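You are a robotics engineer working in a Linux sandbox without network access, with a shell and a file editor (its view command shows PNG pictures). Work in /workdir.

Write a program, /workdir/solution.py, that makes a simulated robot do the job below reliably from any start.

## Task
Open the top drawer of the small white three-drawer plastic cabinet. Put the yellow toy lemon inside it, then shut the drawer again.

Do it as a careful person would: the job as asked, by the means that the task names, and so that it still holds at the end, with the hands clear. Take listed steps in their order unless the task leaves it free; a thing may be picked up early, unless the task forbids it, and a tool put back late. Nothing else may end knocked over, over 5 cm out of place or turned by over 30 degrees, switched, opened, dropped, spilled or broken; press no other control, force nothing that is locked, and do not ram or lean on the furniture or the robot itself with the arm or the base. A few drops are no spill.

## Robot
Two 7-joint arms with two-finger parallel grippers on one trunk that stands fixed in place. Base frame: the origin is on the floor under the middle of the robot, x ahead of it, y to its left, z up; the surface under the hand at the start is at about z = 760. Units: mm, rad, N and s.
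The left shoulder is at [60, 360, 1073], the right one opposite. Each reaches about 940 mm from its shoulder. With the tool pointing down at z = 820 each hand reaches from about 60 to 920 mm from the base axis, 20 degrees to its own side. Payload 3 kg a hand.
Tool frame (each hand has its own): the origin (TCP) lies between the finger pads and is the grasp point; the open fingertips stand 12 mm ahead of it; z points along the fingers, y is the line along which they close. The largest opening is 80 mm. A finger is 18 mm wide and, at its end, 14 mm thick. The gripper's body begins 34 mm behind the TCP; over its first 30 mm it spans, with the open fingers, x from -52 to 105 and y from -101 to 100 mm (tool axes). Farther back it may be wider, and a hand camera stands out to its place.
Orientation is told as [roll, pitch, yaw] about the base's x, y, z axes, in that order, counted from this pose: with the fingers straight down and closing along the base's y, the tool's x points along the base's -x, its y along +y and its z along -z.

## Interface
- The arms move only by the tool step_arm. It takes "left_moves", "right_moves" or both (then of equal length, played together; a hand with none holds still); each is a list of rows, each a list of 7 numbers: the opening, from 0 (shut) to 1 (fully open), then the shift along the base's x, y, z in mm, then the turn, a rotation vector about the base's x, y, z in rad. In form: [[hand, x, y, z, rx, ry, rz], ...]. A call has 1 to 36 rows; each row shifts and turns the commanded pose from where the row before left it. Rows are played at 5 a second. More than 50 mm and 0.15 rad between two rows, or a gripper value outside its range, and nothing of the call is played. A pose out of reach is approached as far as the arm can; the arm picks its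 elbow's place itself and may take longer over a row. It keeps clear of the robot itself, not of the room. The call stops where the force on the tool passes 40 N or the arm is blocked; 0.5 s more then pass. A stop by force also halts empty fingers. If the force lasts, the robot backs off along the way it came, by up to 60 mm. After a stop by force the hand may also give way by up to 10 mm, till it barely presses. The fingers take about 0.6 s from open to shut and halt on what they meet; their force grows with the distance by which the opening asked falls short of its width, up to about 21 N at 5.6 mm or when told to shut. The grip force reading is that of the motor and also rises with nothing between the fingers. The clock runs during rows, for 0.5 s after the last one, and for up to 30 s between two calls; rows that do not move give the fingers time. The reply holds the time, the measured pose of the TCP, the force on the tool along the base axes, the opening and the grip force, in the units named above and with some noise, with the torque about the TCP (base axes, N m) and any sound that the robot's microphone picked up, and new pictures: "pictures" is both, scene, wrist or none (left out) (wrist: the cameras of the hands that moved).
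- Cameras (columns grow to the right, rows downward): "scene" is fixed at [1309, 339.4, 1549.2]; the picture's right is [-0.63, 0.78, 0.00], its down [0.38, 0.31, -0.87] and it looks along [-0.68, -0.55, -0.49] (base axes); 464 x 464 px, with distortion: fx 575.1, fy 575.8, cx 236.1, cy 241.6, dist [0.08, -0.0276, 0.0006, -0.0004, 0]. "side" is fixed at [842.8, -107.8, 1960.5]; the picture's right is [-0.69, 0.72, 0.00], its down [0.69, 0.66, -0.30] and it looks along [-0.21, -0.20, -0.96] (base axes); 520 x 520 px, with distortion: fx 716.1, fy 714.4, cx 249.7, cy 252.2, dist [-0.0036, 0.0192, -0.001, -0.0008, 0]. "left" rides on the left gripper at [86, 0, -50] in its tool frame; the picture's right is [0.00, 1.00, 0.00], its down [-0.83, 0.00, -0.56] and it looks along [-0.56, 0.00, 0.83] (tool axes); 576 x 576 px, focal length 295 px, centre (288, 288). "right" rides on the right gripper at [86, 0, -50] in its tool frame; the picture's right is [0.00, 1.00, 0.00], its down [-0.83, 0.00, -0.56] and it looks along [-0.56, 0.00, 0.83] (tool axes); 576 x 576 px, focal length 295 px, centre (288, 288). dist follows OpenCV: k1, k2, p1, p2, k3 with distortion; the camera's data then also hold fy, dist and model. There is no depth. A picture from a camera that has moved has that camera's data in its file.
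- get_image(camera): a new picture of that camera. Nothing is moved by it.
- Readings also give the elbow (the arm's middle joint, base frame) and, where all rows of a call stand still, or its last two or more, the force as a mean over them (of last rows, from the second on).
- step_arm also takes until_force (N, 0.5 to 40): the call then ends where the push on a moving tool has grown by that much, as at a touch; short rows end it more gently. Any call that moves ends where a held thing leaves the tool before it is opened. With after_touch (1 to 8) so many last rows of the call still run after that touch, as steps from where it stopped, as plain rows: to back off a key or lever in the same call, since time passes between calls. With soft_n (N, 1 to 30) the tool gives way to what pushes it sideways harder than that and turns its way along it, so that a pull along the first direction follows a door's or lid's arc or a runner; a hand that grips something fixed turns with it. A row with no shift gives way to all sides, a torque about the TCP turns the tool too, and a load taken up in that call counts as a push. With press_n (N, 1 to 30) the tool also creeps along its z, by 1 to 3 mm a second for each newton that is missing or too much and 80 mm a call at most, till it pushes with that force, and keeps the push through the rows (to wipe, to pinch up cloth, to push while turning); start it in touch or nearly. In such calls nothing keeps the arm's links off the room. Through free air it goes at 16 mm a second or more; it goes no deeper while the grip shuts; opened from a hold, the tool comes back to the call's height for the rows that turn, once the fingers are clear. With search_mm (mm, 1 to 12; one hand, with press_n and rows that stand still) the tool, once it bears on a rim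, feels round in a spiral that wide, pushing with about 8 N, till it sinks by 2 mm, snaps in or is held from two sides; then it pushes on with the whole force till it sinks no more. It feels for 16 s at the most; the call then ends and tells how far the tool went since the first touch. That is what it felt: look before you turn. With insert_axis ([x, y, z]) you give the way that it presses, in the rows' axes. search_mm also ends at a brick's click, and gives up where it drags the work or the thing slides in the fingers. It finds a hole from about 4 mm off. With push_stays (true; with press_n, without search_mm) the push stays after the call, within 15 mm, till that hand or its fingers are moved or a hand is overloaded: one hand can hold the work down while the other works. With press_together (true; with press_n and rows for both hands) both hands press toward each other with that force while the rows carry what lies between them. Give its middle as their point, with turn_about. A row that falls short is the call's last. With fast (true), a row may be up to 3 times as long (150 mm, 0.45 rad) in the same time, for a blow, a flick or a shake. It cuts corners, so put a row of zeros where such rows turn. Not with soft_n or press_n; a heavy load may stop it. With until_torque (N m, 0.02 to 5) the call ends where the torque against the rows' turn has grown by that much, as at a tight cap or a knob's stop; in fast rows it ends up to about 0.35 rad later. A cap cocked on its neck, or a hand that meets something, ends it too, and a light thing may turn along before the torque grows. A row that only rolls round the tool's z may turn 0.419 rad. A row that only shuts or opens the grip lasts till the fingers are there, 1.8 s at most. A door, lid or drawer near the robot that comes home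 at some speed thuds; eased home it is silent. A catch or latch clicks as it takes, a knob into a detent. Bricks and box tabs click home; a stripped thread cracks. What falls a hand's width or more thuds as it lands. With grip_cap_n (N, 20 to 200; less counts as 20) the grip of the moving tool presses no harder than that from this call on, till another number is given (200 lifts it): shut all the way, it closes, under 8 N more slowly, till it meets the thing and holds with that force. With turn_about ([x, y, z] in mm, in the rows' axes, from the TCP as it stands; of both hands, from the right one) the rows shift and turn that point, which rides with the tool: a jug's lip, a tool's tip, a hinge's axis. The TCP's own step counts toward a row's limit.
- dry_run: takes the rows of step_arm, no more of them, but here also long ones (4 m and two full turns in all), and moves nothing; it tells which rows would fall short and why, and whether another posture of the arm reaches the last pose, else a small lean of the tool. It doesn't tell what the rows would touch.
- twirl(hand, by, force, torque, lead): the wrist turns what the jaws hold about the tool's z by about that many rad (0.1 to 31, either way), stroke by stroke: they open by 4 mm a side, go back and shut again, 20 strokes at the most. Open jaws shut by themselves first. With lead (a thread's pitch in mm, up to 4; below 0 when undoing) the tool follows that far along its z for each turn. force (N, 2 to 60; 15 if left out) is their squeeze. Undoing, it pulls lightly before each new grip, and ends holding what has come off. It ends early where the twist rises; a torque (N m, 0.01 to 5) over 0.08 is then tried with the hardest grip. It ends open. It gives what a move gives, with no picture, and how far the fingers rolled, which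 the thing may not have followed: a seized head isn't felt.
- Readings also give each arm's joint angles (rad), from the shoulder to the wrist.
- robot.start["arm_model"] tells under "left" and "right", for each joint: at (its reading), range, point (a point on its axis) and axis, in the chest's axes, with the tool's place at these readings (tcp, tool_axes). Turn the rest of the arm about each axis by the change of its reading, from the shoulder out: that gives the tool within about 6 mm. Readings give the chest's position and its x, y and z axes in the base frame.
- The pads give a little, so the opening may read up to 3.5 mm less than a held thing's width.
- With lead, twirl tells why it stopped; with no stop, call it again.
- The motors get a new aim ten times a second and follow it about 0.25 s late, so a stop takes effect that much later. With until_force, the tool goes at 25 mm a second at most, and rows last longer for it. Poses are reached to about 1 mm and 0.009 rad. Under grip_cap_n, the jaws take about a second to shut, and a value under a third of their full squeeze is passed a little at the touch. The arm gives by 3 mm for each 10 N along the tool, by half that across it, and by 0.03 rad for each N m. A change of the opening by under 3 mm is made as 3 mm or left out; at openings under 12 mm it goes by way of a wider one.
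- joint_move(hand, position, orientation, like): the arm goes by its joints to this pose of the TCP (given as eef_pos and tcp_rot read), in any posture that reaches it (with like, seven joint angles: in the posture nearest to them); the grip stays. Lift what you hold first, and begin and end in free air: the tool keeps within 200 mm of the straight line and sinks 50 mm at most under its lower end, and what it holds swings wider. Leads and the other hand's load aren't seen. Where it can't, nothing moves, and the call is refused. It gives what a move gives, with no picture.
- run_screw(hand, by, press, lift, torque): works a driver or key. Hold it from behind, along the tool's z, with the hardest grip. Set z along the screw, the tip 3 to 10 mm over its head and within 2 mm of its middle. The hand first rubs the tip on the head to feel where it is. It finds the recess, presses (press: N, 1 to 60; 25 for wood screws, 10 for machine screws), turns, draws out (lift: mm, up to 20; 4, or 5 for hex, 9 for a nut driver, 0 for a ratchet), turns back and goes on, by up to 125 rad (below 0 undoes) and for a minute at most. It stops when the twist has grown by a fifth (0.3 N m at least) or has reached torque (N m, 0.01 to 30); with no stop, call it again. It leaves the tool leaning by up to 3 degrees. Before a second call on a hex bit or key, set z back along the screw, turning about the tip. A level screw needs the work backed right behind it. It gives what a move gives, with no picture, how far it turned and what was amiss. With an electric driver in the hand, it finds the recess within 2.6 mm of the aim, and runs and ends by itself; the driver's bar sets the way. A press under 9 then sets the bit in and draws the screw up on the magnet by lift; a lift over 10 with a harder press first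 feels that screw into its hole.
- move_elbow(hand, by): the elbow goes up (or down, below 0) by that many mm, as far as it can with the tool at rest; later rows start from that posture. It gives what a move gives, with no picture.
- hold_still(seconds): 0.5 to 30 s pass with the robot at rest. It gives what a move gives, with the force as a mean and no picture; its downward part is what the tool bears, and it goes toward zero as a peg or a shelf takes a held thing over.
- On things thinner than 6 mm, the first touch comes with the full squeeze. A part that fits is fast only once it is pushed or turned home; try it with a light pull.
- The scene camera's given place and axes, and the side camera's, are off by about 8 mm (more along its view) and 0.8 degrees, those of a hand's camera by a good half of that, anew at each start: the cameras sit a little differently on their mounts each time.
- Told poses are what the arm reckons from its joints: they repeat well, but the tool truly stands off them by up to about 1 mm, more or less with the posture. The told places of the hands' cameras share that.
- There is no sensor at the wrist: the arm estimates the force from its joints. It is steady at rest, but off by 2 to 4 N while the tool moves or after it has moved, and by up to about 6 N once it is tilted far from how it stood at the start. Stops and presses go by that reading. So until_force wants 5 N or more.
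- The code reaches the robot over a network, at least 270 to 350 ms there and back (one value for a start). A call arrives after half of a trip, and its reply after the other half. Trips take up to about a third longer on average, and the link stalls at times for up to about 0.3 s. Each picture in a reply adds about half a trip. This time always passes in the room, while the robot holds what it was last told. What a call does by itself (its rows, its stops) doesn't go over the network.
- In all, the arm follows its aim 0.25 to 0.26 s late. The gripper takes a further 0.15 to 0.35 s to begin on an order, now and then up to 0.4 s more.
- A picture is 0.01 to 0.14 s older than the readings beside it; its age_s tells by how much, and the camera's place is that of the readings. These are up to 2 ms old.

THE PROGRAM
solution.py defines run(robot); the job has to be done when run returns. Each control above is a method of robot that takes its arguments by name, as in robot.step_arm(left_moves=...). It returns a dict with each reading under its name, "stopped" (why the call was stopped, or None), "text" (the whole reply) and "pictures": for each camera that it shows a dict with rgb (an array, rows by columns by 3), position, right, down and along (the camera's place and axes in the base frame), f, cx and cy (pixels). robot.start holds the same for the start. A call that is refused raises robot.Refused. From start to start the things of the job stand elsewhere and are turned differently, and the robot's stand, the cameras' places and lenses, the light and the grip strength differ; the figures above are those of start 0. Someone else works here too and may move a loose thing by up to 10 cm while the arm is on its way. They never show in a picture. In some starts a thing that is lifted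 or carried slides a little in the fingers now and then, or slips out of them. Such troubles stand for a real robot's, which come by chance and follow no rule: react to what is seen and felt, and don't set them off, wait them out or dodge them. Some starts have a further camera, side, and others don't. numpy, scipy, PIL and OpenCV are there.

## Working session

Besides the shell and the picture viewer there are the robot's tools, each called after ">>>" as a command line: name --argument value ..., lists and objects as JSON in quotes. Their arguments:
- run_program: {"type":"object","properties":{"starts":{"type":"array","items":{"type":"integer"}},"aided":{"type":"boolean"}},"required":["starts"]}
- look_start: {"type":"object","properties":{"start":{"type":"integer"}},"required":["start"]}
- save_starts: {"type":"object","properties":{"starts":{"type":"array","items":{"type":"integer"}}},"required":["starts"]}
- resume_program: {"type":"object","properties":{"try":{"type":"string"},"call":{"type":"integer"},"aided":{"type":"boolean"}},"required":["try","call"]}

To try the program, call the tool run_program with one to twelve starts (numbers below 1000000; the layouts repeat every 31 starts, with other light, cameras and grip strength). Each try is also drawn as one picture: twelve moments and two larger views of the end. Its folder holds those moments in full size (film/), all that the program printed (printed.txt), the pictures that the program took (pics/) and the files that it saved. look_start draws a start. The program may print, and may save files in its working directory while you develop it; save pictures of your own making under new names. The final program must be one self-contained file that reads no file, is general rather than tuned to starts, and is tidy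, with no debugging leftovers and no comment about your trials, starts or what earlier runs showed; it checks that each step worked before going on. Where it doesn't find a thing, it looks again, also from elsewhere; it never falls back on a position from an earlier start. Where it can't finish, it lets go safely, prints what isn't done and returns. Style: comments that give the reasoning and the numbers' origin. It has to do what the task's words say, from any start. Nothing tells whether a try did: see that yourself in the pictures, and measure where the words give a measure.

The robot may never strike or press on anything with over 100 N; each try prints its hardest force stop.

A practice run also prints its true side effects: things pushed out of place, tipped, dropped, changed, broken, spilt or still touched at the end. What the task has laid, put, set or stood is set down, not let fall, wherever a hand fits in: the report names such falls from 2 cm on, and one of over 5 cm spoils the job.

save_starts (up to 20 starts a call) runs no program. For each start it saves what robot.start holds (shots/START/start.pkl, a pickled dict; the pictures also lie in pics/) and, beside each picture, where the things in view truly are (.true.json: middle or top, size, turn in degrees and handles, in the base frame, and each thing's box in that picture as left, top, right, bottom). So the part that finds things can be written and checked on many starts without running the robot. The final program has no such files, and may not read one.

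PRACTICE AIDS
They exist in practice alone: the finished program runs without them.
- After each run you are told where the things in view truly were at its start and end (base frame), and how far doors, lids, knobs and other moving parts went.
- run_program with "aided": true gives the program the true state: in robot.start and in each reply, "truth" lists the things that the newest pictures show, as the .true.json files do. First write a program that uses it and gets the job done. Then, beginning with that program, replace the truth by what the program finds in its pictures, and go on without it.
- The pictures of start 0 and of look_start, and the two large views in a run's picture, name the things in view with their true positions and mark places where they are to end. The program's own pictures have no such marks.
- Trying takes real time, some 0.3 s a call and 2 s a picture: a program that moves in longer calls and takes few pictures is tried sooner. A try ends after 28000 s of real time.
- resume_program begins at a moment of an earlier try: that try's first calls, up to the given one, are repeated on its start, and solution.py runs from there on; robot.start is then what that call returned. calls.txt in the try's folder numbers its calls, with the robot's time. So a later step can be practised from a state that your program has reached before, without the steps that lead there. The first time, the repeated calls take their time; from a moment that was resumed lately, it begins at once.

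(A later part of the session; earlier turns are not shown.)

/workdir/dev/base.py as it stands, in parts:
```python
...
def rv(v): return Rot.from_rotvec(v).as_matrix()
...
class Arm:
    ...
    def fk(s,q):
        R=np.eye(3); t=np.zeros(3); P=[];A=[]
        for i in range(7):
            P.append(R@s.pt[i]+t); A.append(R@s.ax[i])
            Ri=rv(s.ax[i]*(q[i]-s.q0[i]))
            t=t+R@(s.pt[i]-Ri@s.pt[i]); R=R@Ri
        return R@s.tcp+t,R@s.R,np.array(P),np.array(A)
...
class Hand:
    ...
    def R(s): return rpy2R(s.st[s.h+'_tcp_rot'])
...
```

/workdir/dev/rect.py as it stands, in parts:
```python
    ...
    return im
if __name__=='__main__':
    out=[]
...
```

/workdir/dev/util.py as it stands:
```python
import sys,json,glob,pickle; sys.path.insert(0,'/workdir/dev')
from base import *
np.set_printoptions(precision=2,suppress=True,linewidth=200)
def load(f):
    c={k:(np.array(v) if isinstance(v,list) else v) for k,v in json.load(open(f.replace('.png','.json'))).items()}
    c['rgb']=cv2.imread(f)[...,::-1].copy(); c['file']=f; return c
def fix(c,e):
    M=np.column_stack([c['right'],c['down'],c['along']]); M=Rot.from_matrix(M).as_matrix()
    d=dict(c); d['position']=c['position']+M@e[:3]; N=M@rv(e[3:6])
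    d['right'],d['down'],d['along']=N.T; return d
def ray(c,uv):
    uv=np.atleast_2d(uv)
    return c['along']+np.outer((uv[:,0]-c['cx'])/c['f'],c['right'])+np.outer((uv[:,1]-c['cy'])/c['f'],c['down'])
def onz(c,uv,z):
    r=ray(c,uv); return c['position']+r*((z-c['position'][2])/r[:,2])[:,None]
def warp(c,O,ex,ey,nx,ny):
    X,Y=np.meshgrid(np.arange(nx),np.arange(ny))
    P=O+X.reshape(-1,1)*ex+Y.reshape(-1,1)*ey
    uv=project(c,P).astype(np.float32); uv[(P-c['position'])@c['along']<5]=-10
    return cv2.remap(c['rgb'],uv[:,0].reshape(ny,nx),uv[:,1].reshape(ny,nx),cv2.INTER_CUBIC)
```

View /workdir/v/a.png

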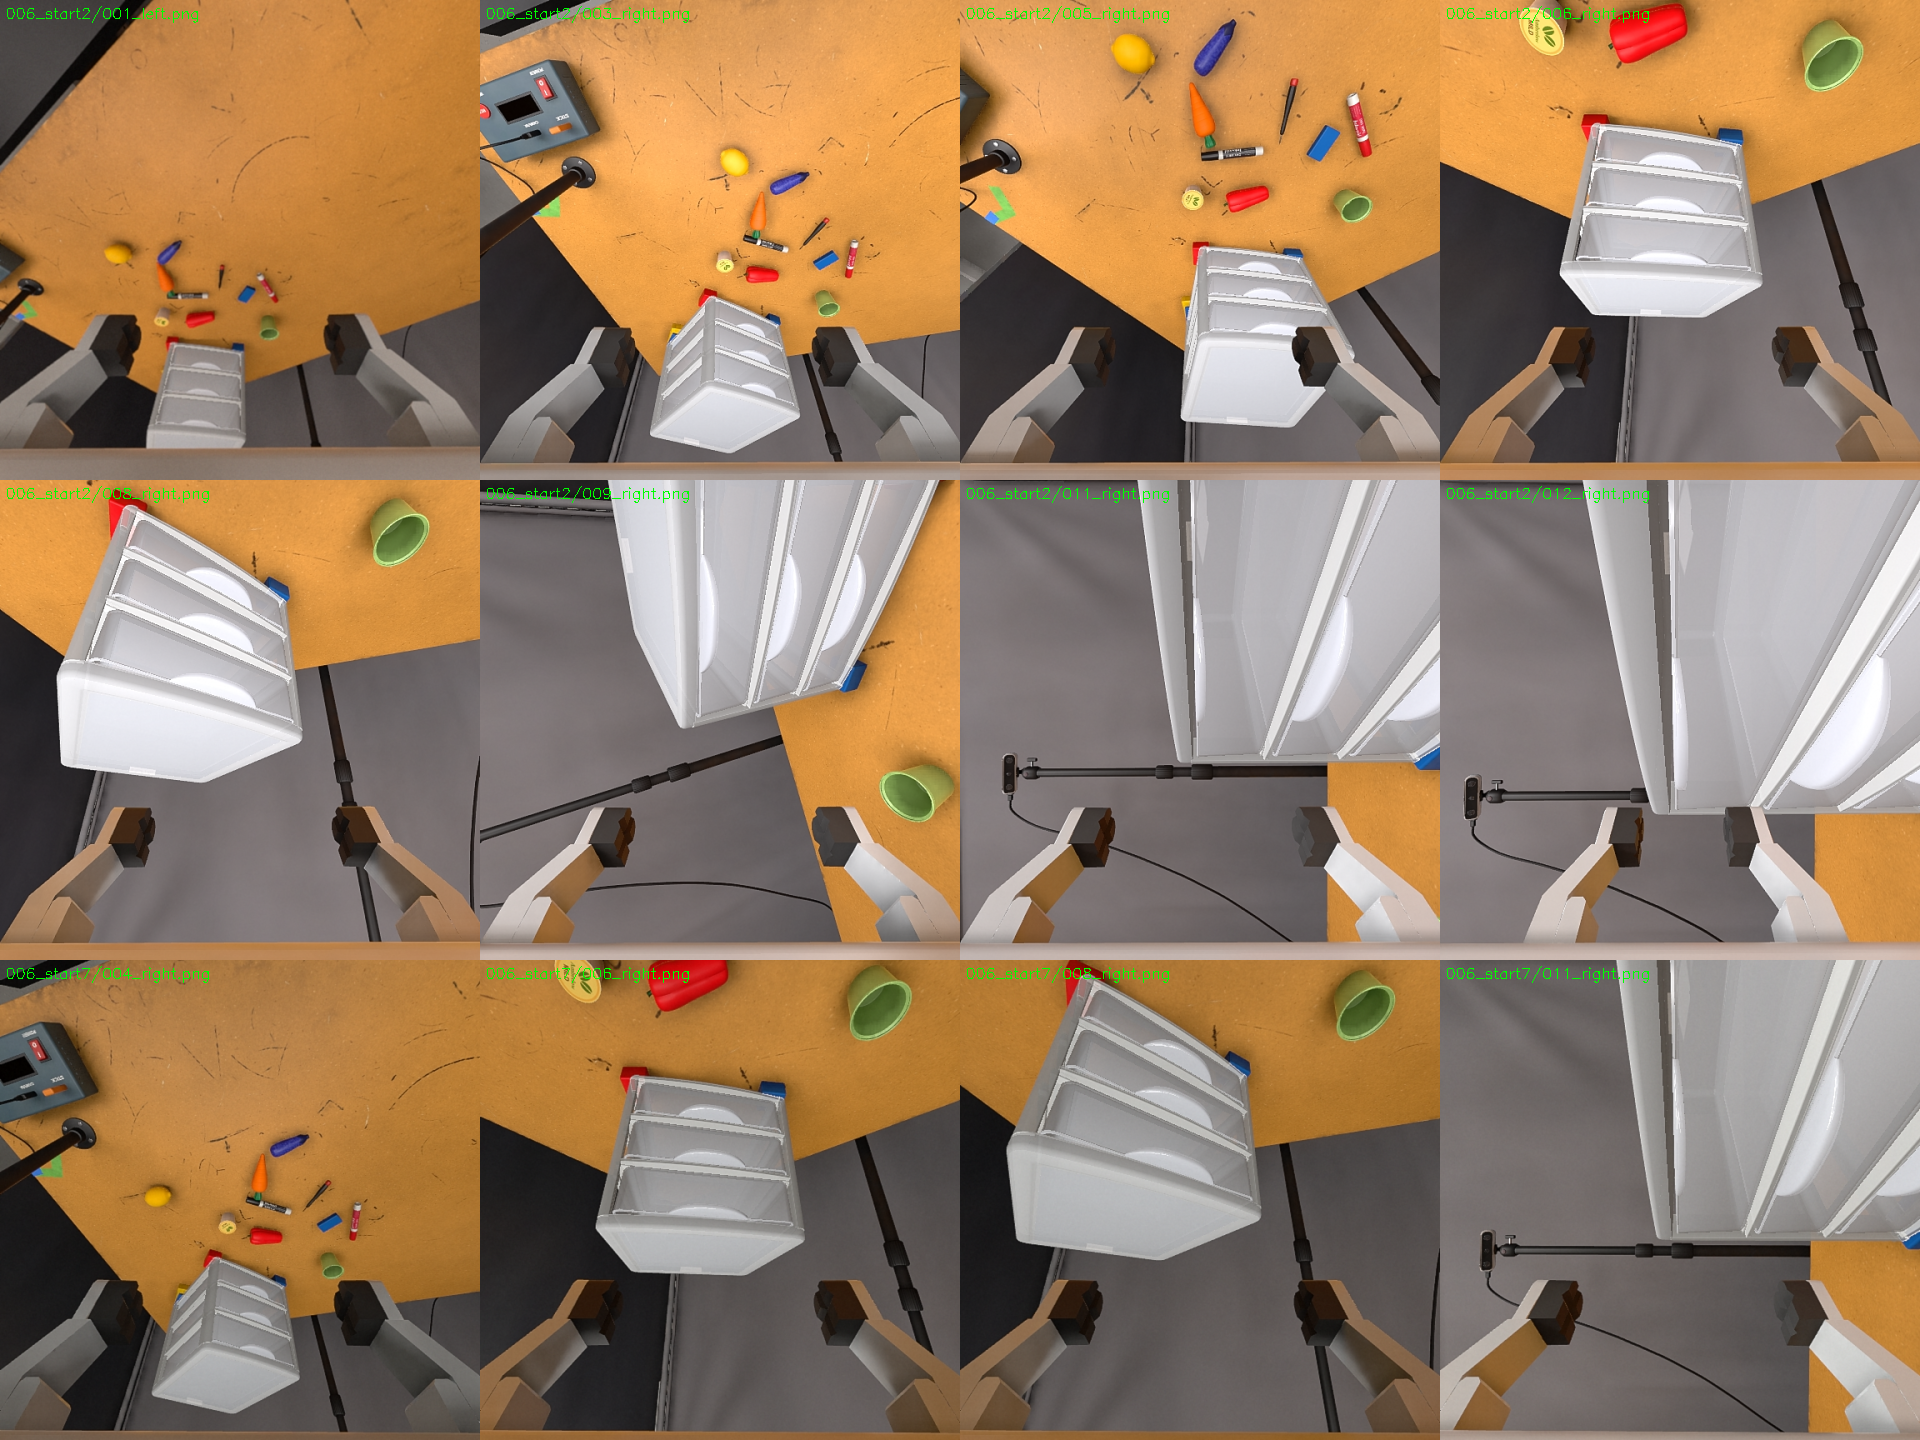

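```bash
cd /workdir; cat > dev/vis0.py <<'E'
from util import *
from scipy import ndimage as ndi
from scipy.optimize import minimize
UP=np.array([0,0,1.])
class View:
    def __init__(s,c,opening=80):
        s.rgb=c['rgb']; s.pos0=np.array(c['position'],float); s.f=c['f']; s.c=np.array([c['cx'],c['cy']])-0.5
        s.M0=Rot.from_matrix(np.column_stack([c['right'],c['down'],c['along']])).as_matrix()
        s.set(np.zeros(6)); s.file=c.get('file')
        s.grey=cv2.GaussianBlur(s.rgb[...,2].astype(np.float32),(0,0),0.7)
        h,w=s.grey.shape; s.clear=np.ones((h,w),np.uint8)
        T=np.array([[0,1,0],[-.827,0,-.562],[-.562,0,.827]])
        for sg in (1,-1):
            g=opening/2
            P=[(x,sg*y,z) for x in(-18,18) for y,z in((g-12,20),(g+24,20),(g-12,-30),(g+45,-30))]
            Q=(np.array(P)-[86,0,-50])@T.T
            cv2.fillConvexPoly(s.clear,cv2.convexHull((s.c+s.f*Q[:,:2]/Q[:,2:]).astype(np.int32)),0)
        s.clear[int(s.c[1]+.8*s.f):]=0
    def set(s,e):
        s.pos=s.pos0+s.M0@e[:3]; s.M=s.M0@rv(e[3:])
    def project(s,P):
        Q=(P-s.pos)@s.M
        return s.c+s.f*Q[...,:2]/np.maximum(Q[...,2:],1.)
    def at(s,im,uv,order=1):
        return ndi.map_coordinates(im,[uv[...,1],uv[...,0]],order=order,cval=0)
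K=dict(hw=128.5,back=160,side=152,front=160,rc=14,rl=5,hwp=128,pf=151,pb=159,rp=14,railz=-90,railu=159,railb=7,pitch=80.5,hz=-24.5,hu=179,hc=51,h0=151,railback=149,lidz=-14)
def model(K):
    """points, tangents, radius, outward hint, kind"""
    E=[]
    def add(P,r,out,kind):
        P=np.array(P,float); T=np.gradient(P,axis=0); T/=np.linalg.norm(T,axis=1)[:,None]
        n=len(P); E.append((P,T,np.full(n,r),np.broadcast_to(out,(n,3)),np.full(n,kind)))
    r=K['rl']; v=np.linspace(-108,108,19); u=np.linspace(-135,130,19); o=np.ones(19)
    add(np.c_[K['front']-r-(K['front']-K['side'])*(v/115)**2,v,-r*o],r,[1,0,1],0)
    add(np.c_[(r-K['back'])*o,v,-r*o],r,[-1,0,1],0)
    z=np.linspace(-22,-240,19)
    for sg in (1,-1):
        add(np.c_[u,sg*(K['hw']-r)*o,-r*o],r,[0,sg,1],0)
        add(np.c_[(K['pf']-K['rp'])*o,sg*(K['hwp']-K['rp'])*o,z],K['rp'],[1,sg,0],1)
        add(np.c_[(K['rp']-K['pb'])*o,sg*(K['hwp']-K['rp'])*o,z],K['rp'],[-1,sg,0],1)
    for k in range(2):
        add(np.c_[K['railu']-K['railb']*(v/115)**2,v,(K['railz']-k*K['pitch'])*o],0,[1,0,-1],2)
    for k in range(3):
        sag=K['hu']-K['h0']; Rr=(K['hc']**2+sag**2)/(2*sag); t=np.linspace(-.7,.7,15)
        add(np.c_[K['hu']-Rr+(Rr-3)*np.cos(t),(Rr-3)*np.sin(t),np.full(15,K['hz']-k*K['pitch'])],3,np.c_[np.cos(t),np.sin(t),-np.ones(15)],3+(k>0))
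    return [np.concatenate(x) for x in zip(*E)]
def rz(t): return rv([0,0,t])
BOX=np.array([(u,v,z) for u in(-152,146) for v in(-121,121) for z in(-255,-7)],float)
def edges(view,x,Mo):
    P,T,r,out,kind=Mo; R=rz(x[3]); P=P@R.T+x[:3]; T=T@R.T
    n=np.cross(T,P-view.pos); n/=np.linalg.norm(n,axis=1)[:,None]
    n*=np.sign(np.sum(n*(out@R.T),1))[:,None]
    return P+n*r[:,None],n
def search(view,x,Mo,rad):
    P,n=edges(view,x,Mo); kind=Mo[4]
    uv=view.project(P); t=view.project(P+Mo[1]@rz(x[3]).T)-uv; t/=np.linalg.norm(t,axis=1)[:,None]+1e-9
    d=np.c_[-t[:,1],t[:,0]]; d*=np.sign(np.sum(d*(view.project(P+n)-uv),1))[:,None]
    ok=(view.at(view.clear,uv+d*(rad+2),0)>0)&(view.at(view.clear,uv-d*(rad+2),0)>0)&((P-view.pos)@view.M[:,2]>40)
    hull=cv2.convexHull(view.project(BOX@rz(x[3]).T+x[:3]).astype(np.float32))
    ok&=[k>1 or cv2.pointPolygonTest(hull,tuple(map(float,p)),False)<0 for p,k in zip(uv,kind)]
    loc=(view.pos-x[:3])@rz(x[3])
    ok&=(kind<2)|((loc[0]>180)&(loc[2]-Mo[0][:,2]>0.15*np.linalg.norm(P-view.pos,axis=1)))
    s=np.arange(-rad-1,rad+1.1,0.5)
    G=sum(view.at(view.grey,uv[:,None]+d[:,None]*s[:,None]+t[:,None]*k) for k in(-1.5,0,1.5))/3
    g=(G[:,:-2]-G[:,2:]); s=s[1:-1]
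    i=np.clip(np.argmax(g*np.exp(-.5*(s/rad)**2),1),1,len(s)-2); j=np.arange(len(i))
    for _ in range(2): i=np.clip(i+(g[j,i+1]>g[j,i])-1*(g[j,i-1]>g[j,i]),1,len(s)-2)
    a,b,c=g[j,i-1],g[j,i],g[j,i+1]
    good=ok&(b>3)&(b>=a)&(b>=c)
    off=s[i]+0.25*(a-c)/np.minimum(a-2*b+c,-1e-6)
    return good,(uv+d*off[:,None]),d,ok
def fit(views,x,Mo,rads=(14,10,6,4,3,3)):
    x=x.copy(); z0=x[2]
    for rad in rads:
        for v in views: v.set(x[4:])
        S=[search(v,x,Mo,rad) for v in views]
        def res(y):
            o=[]
            for v,(g,q,d,_) in zip(views,S):
                v.set(y[4:]); o.append(np.sum((v.project(edges(v,y,Mo)[0])-q)*d,1)[g])
            return np.concatenate(o+[y[4:7]/5,y[7:]/0.008])
        r=least_squares(res,x,loss='cauchy',f_scale=rad/5,x_scale=[1,1,1,.005,1,1,1,.003,.003,.003]); x=r.x
    for v in views: v.set(x[4:])
    return x,S,r.fun
def draw(v,x,Mo,S,k=2):
    im=cv2.resize(v.rgb[...,::-1],None,fx=k,fy=k,interpolation=cv2.INTER_CUBIC).copy()
    im[cv2.resize(v.clear,None,fx=k,fy=k)==0]//=2
    uv=v.project(edges(v,x,Mo)[0])
    for p,q,g,o in zip(uv,S[1],S[0],S[3]):
        if o: cv2.circle(im,tuple(np.round((p+.5)*k-.5).astype(int)),2,(0,0,255),-1)
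        if g: cv2.circle(im,tuple(np.round((q+.5)*k-.5).astype(int)),1,(0,200,0),-1)
    return im
DY={1:100,2:100,4:100,7:50,9:50,10:50,11:50,22:0}
def getviews(s):
    fs=sorted(glob.glob(f'/workdir/runs/006_start{s}/pics/*right.png'))[1:]
    return [View(load(f),80 if i<6 else 36) for i,f in enumerate(fs)]
if __name__=='__main__':
    Mo=model(K)
    for s,dy in DY.items():
        V=getviews(s)
        x,S,f=fit(V,np.r_[1054,-386+dy,1047,np.radians(131.7),np.zeros(6)],Mo)
        print(s,x[:3]-[1054,-386+dy,1047],'%.2f'%np.degrees(x[3]),x[4:7],np.degrees(x[7:]),'%.2f'%np.median(abs(f)),[int(a[0].sum()) for a in S])
        if s==7:
            ims=[draw(v,x,Mo,a)[:900,150:1050] for v,a in zip(V,S)]
            cv2.imwrite('/workdir/v/a.png',np.vstack([np.hstack(ims[2:4]),np.hstack([ims[4],ims[6]])]))
E
python3 dev/vis0.py
```

```text
1 [4.43 4.48 4.62] 131.06 [-3.63 -1.3   4.9 ] [ 0.23 -0.1   0.13] 0.53 [95, 82, 135, 130, 115, 62, 31]
2 [-6.05 -2.37  1.33] 132.02 [-0.76 -5.04 -8.  ] [0.47 0.1  0.21] 0.57 [107, 100, 123, 136, 125, 65, 32]
4 [1.46 4.46 0.26] 131.02 [ 1.79 -0.08  0.81] [ 0.15 -0.08  0.19] 0.41 [94, 91, 127, 133, 117, 70, 38]
7 [3.84 5.38 2.19] 131.09 [ 0.46 -0.81  0.21] [ 0.23 -0.31 -0.04] 0.47 [108, 81, 137, 132, 119, 61, 36]
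9 [3.56 6.09 1.08] 131.19 [-0.37  1.38  1.3 ] [ 0.13  0.25 -0.12] 0.41 [110, 89, 129, 130, 119, 66, 35]
10 [2.69 5.09 3.13] 130.97 [-4.41 -2.78 -2.6 ] [-0.26  0.38 -0.01] 0.51 [111, 91, 133, 134, 122, 61, 38]
11 [4.4  5.17 2.92] 131.14 [-1.38 -0.58  0.27] [0.84 0.6  0.22] 0.47 [106, 83, 130, 133, 121, 62, 35]
22 [-6.11 -2.41  1.51] 131.83 [-0.89  0.62 -7.71] [0.43 0.31 0.2 ] 0.54 [91, 135, 117, 137, 123, 64, 30]
```

View /workdir/v/a.png

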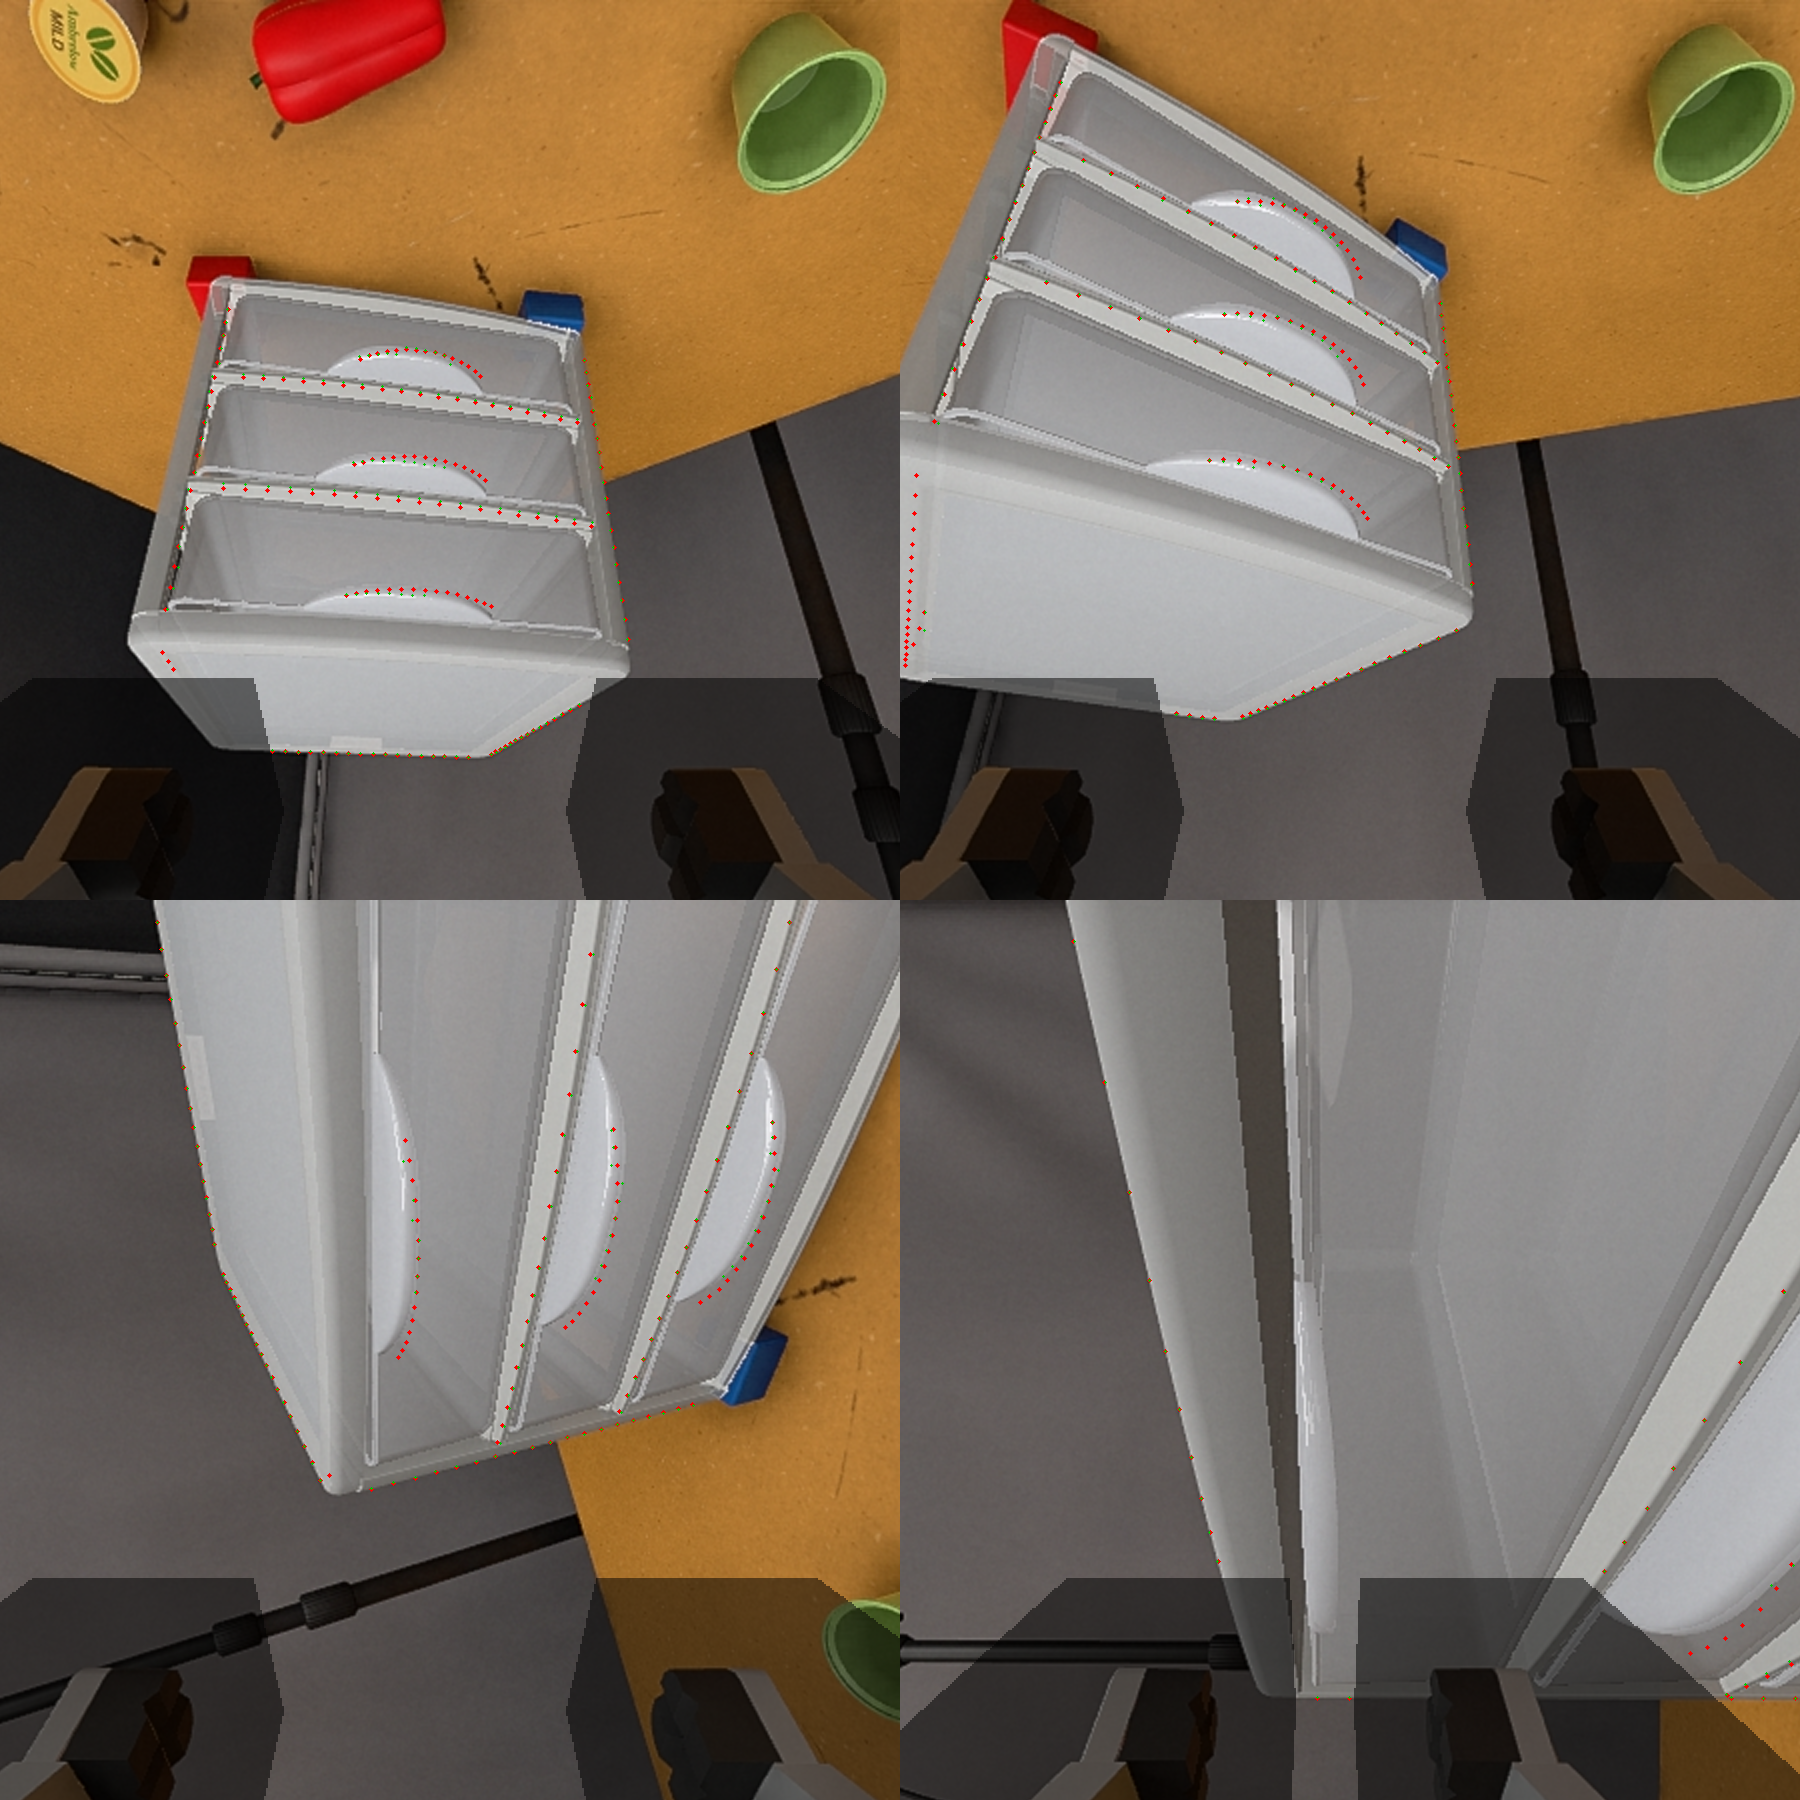

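```bash
cd /workdir; cat > dev/cal2.py <<'E'
from util import *
def tablecal(fs):
    C=[load(f) for f in fs]
    for c in C: c['cx']-=.5; c['cy']-=.5
    O=np.array([200,-700,760.]); W=[];M=[]
    for c in C:
        w=warp(c,O,np.array([1.,0,0]),np.array([0,1.,0]),1050,1000)
        hsv=cv2.cvtColor(w,cv2.COLOR_RGB2HSV); m=((hsv[...,0]>11)&(hsv[...,0]<22)&(hsv[...,1]>110)&(hsv[...,2]>80)).astype(np.uint8)
        m=cv2.morphologyEx(m,cv2.MORPH_CLOSE,np.ones((7,7))); m=cv2.erode(m,np.ones((33,33)))
        g=w[...,0].astype(np.float32); g=cv2.GaussianBlur(g,(0,0),1.5)-cv2.GaussianBlur(g,(0,0),6)
        W.append(g);M.append(m)
    obs=[]
    for i in range(len(C)):
      for j in range(i+1,len(C)):
        p=cv2.goodFeaturesToTrack(W[i],60,0.05,25,mask=M[i]&M[j],blockSize=9)
        if p is None: continue
        for x,y in p[:,0].astype(int):
            if min(x,y)<36 or x>1010 or y>960: continue
            r=cv2.matchTemplate(W[j][y-35:y+36,x-35:x+36],W[i][y-15:y+16,x-15:x+16],cv2.TM_CCOEFF_NORMED)
            _,v,_,(a,b)=cv2.minMaxLoc(r)
            if v<0.75 or min(a,b)<1 or max(a,b)>39: continue
            sx=(r[b,a-1]-r[b,a+1])/(2*(r[b,a-1]-2*v+r[b,a+1])); sy=(r[b-1,a]-r[b+1,a])/(2*(r[b-1,a]-2*v+r[b+1,a]))
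            obs.append((i,j,project(C[i],O+[x,y,0])[0],project(C[j],O+[x+a-20+sx,y+b-20+sy,0])[0]))
    G={}
    for i,j,a,b in obs: G.setdefault((i,j),[]).append(np.r_[a,b])
    G={k:np.array(v) for k,v in G.items()}
    def res(e):
        D=[fix(c,e) for c in C]
        return np.concatenate([(project(D[j],onz(D[i],g[:,:2],760))-g[:,2:]).ravel() for (i,j),g in G.items()]+[e[:3]/5*.3,e[3:]/0.008*.3])
    r=least_squares(res,np.zeros(6),loss='soft_l1',f_scale=.5,x_scale=[1,1,1,.003,.003,.003])
    return r.x,len(obs),np.median(abs(r.fun))
if __name__=='__main__':
    E={}
    for s in (1,2,4,7,9,10,11,22):
        e,n,m=tablecal(sorted(glob.glob(f'/workdir/runs/006_start{s}/pics/*right.png'))[:6]); E[s]=e
        print(s,e[:3],np.degrees(e[3:]),n,'%.2f'%m)
    pickle.dump(E,open('/workdir/dev/E.pkl','wb'))
E
python3 dev/cal2.py
cat > dev/fitk.py <<'E'
from vis0 import *
E=pickle.load(open('/workdir/dev/E.pkl','rb'))
K.update(hw=135,hwp=134.5,side=148,pf=146)
VV={s:getviews(s) for s in DY}
names=['hw','back','side','front','rl','hwp','pf','pb','rp','railz','railu','railb','pitch','hz','hu','hc']
k0=np.array([K[n] for n in names],float); k=np.r_[k0,0,0,0]
def X(s,k): return np.r_[1054+0*k[-3],-386+DY[s]+k[-3],1047+k[-2],np.radians(132+k[-1])]
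for s in DY:
    for v in VV[s]: v.set(E[s])
for rad in (6,4,3,3):
    Mo=model({**K,**dict(zip(names,k))})
    S={s:[search(v,X(s,k),Mo,rad) for v in VV[s]] for s in DY}
    def res(k):
        Mo=model({**K,**dict(zip(names,k))}); o=[]
        for s in DY:
            for v,(g,q,d,_) in zip(VV[s],S[s]): o.append(np.sum((v.project(edges(v,X(s,k),Mo)[0])-q)*d,1)[g])
        return np.concatenate(o+[(k[:-3]-k0)/3])
    r=least_squares(res,k,loss='cauchy',f_scale=rad/4,max_nfev=12); k=r.x
    print(dict(zip(names+['dy','dz','dyaw'],np.round(k,1).tolist())),np.median(abs(r.fun)),len(r.fun))
K.update(zip(names,k)); pickle.dump(K,open('/workdir/dev/K.pkl','wb')); Mo=model(K)
for s,dy in DY.items():
    V=VV[s]
    x,S,f=fit(V,np.r_[1054,-386+dy,1047,np.radians(132),np.zeros(6)],Mo)
    print(s,x[:3]-[1054,-386+dy,1047],'%.2f'%np.degrees(x[3]),x[4:7]-E[s][:3],np.degrees(x[7:]-E[s][3:]),'%.2f'%np.median(abs(f)),[int(a[0].sum()) for a in S])
    if s==7:
        ims=[draw(v,x,Mo,a)[:900,150:1050] for v,a in zip(V,S)]
        cv2.imwrite('/workdir/v/a.png',np.vstack([np.hstack(ims[2:4]),np.hstack([ims[4],ims[5]])]))
E
python3 dev/fitk.py
```

```text
1 [-1.78 -1.69  5.55] [ 0.15 -0.38  0.04] 208 0.37
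2 [-1.24 -6.97 -7.98] [ 0.1  -0.06  0.18] 231 0.21
4 [ 0.49 -2.    1.15] [-0.3   0.04 -0.04] 167 0.33
7 [2.12 0.41 1.53] [ 0.28 -0.43 -0.08] 206 0.55
9 [-0.22  1.22  0.98] [ 0.07  0.25 -0.15] 168 0.15
10 [-2.49 -2.82 -2.24] [-0.26  0.18 -0.11] 156 0.16
11 [ 0.58 -0.33  0.48] [0.88 0.33 0.15] 228 0.20
22 [-1.38  0.1  -7.25] [0.27 0.22 0.13] 177 0.16
{'hw': 136.9, 'back': 164.5, 'side': 150.3, 'front': 160.3, 'rl': 9.0, 'hwp': 135.4, 'pf': 149.7, 'pb': 163.7, 'rp': 13.6, 'railz': -94.0, 'railu': 156.8, 'railb': 6.4, 'pitch': 81.0, 'hz': -23.9, 'hu': 179.1, 'hc': 49.0, 'dy': 0.5, 'dz': 2.8, 'dyaw': -0.0} 0.6322721541550513 6296
{'hw': 136.6, 'back': 163.8, 'side': 152.9, 'front': 160.4, 'rl': 8.5, 'hwp': 135.3, 'pf': 151.0, 'pb': 165.0, 'rp': 14.8, 'railz': -94.0, 'railu': 156.9, 'railb': 6.3, 'pitch': 81.0, 'hz': -22.6, 'hu': 179.8, 'hc': 49.3, 'dy': 0.4, 'dz': 2.8, 'dyaw': -0.1} 0.5742560742797069 6368
{'hw': 136.5, 'back': 163.5, 'side': 153.4, 'front': 160.2, 'rl': 7.9, 'hwp': 135.2, 'pf': 150.8, 'pb': 164.7, 'rp': 14.3, 'railz': -93.8, 'railu': 157.2, 'railb': 6.3, 'pitch': 80.8, 'hz': -22.1, 'hu': 180.0, 'hc': 49.8, 'dy': 0.3, 'dz': 2.7, 'dyaw': -0.1} 0.5489162500759248 6304
{'hw': 136.5, 'back': 163.5, 'side': 153.4, 'front': 160.2, 'rl': 7.9, 'hwp': 135.3, 'pf': 150.8, 'pb': 164.7, 'rp': 14.3, 'railz': -93.7, 'railu': 157.3, 'railb': 6.3, 'pitch': 80.7, 'hz': -21.8, 'hu': 180.1, 'hc': 50.3, 'dy': 0.3, 'dz': 2.7, 'dyaw': -0.1} 0.5451276777583968 6304
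1 [ 1.64 -0.37  4.66] 131.86 [-0.59  0.06 -0.19] [-0.    0.11  0.05] 0.32 [103, 102, 153, 163, 133, 73, 41]
2 [-1.62  0.37  3.7 ] 132.03 [-0.62  1.57 -1.32] [ 0.15  0.03 -0.02] 0.21 [104, 103, 151, 160, 131, 70, 44]
4 [-1.99 -0.45  1.64] 131.93 [ 1.27  1.2  -0.56] [ 0.26 -0.14  0.01] 0.30 [106, 109, 156, 163, 129, 79, 44]
7 [0.23 0.55 2.59] 131.86 [-0.72 -0.88 -1.04] [-0.05  0.01 -0.03] 0.34 [108, 135, 155, 162, 129, 72, 43]
9 [-0.71  1.27  2.14] 131.98 [-0.02  0.21 -0.25] [ 0.02 -0.03 -0.08] 0.27 [110, 143, 155, 163, 133, 77, 44]
10 [-1.3   0.42  4.34] 131.97 [-1.22  0.43 -1.28] [-0.02  0.08 -0.06] 0.24 [111, 139, 155, 163, 133, 69, 42]
11 [0.78 0.28 3.65] 131.98 [-1.33 -0.49 -0.32] [-0.11  0.17 -0.07] 0.20 [106, 136, 154, 162, 133, 71, 42]
22 [-0.33  0.48  3.41] 131.88 [-0.17  0.4  -0.34] [ 0.01 -0.01 -0.06] 0.22 [109, 143, 156, 162, 133, 85, 44]
```

```bash
cd /workdir; cat > dev/col.py <<'E'
from util import *
def tablecol(rgb):
    f=rgb.reshape(-1,3).astype(np.float32)+1
    m=(f[:,1]/f[:,0]>.5)&(f[:,1]/f[:,0]<.8)&(f[:,2]/f[:,0]<.5)&(f[:,0]>60)
    return np.median(f[m],0)
rows=[];T=[]
for s in range(40):
    d=pickle.load(open(f'shots/{s}/start.pkl','rb'))
    for cam in ('right','left'):
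        c=d['pictures'][cam]; tc=tablecol(c['rgb']); T.append(tc)
        th=[t for t in json.load(open(f'shots/{s}/pics/000_{cam}.true.json'))['things'] if t['name']=='toy lemon' and 'box' in t]
        if not th or cam=='left': continue
        b=th[0]['box']; x,y=(b[0]+b[2])//2,(b[1]+b[3])//2
        if min(x,y)<40 or x>530: continue
        im=cv2.GaussianBlur(c['rgb'].astype(np.float32),(0,0),.8)[y-40:y+40,x-40:x+40]+1
        g=im[...,1]/im[...,0]-tc[1]/tc[0]; bb=im[...,2]/im[...,0]-tc[2]/tc[0]
        k=lambda a,sc: cv2.cvtColor(np.clip(128+sc*a,0,255).astype(np.uint8),cv2.COLOR_GRAY2BGR)
        rows.append(np.vstack([c['rgb'][y-40:y+40,x-40:x+40,::-1],k(g,800),k(-bb,500),k(g-0.6*bb,500)]))
T=np.array(T); print(T.min(0),T.max(0),(T[:,1]/T[:,0]).min(),(T[:,1]/T[:,0]).max(),(T[:,2]/T[:,0]).min(),(T[:,2]/T[:,0]).max(),len(rows))
cv2.imwrite('v/a.png',cv2.resize(np.vstack([np.hstack(rows[:16]),np.hstack(rows[16:32])]),None,fx=1.4,fy=1.4))
E
python3 dev/col.py
```

```text
[118.  84.  37.] [256. 188.  88.] 0.63874346 0.76023394 0.28070176 0.39766082 40
```

View /workdir/v/a.png

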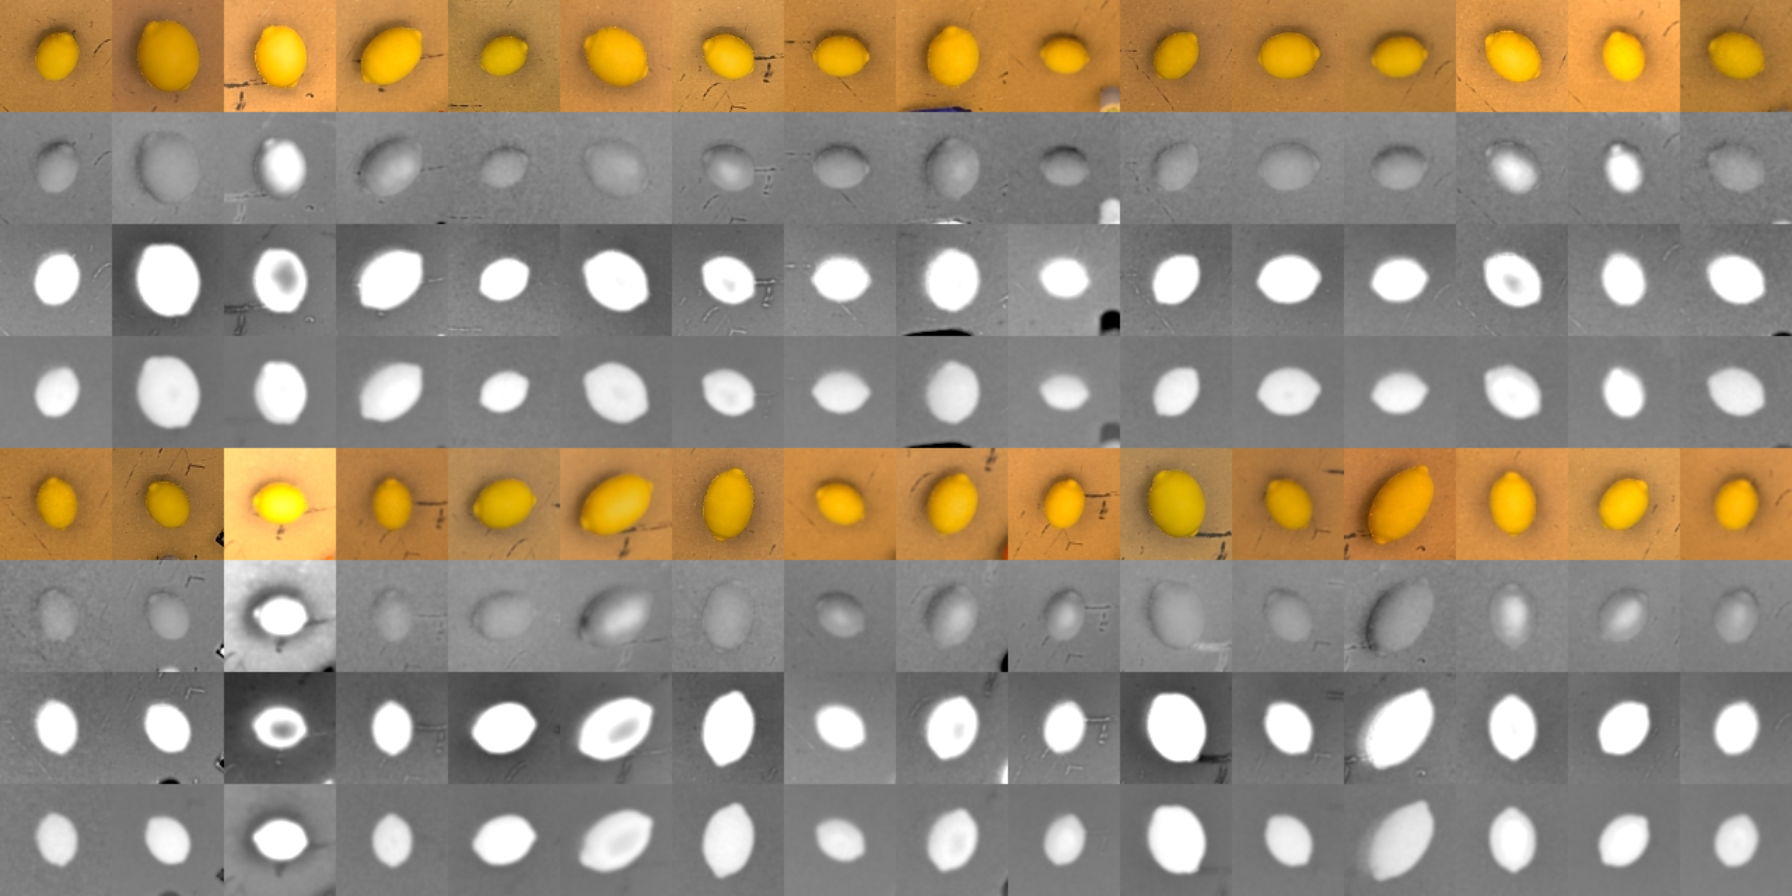

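```bash
cd /workdir; cat > dev/ov.py <<'E'
from util import *
def spheres(A,q):
    p,R,P,X=A.fk(q); z=R[:,2]
    S=[(P[1]+(P[2]-P[1])*t,62) for t in(.4,.7)]+[(P[3]+X[3]*k,60) for k in(-55,0,55)]
    S+=[(P[4]-X[4]*a+X[5]*b,r) for a,b,r in((320,0,60),(270,0,60),(220,10,58),(180,52,45),(130,82,36),(70,92,36),(0,82,52),(0,0,52))]
    S+=[(p-z*a,48) for a in(245,207,170,130)]
    return S,p,R
out=[]
for s,cam in((2,'side'),(5,'side'),(3,'side'),(5,'scene'),(7,'scene'),(9,'scene')):
    d=pickle.load(open(f'shots/{s}/start.pkl','rb')); c=d['pictures'][cam]; k=640/c['rgb'].shape[0]
    im=cv2.resize(c['rgb'][...,::-1],(640,640)).copy()
    for h in('right',):
        S,p,R=spheres(Arm(d,h),np.array(d[h+'_joint angles']))
        for P,r in S:
            uv=project(c,P)[0]*k; cv2.circle(im,tuple(uv.astype(int)),int(r*c['f']*k/((P-c['position'])@c['along'])),(0,0,255),1)
        import itertools
        for box in(((-32,32),(-102,102),(-100,-34)),((-52,-32),(-25,25),(-80,-34)),((32,105),(-25,25),(-80,-34))):
            B=np.array(list(itertools.product(*box))); U=(project(c,p+B@R.T)*k).astype(int)
            for i in range(8):
                for j in(1,2,4):
                    if not i&j: cv2.line(im,tuple(U[i]),tuple(U[i|j]),(0,200,0))
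    out.append(im)
cv2.imwrite('v/a.png',np.vstack([np.hstack(out[:3]),np.hstack(out[3:])]))
E
python3 dev/ov.py
```

```text
(no output)
```

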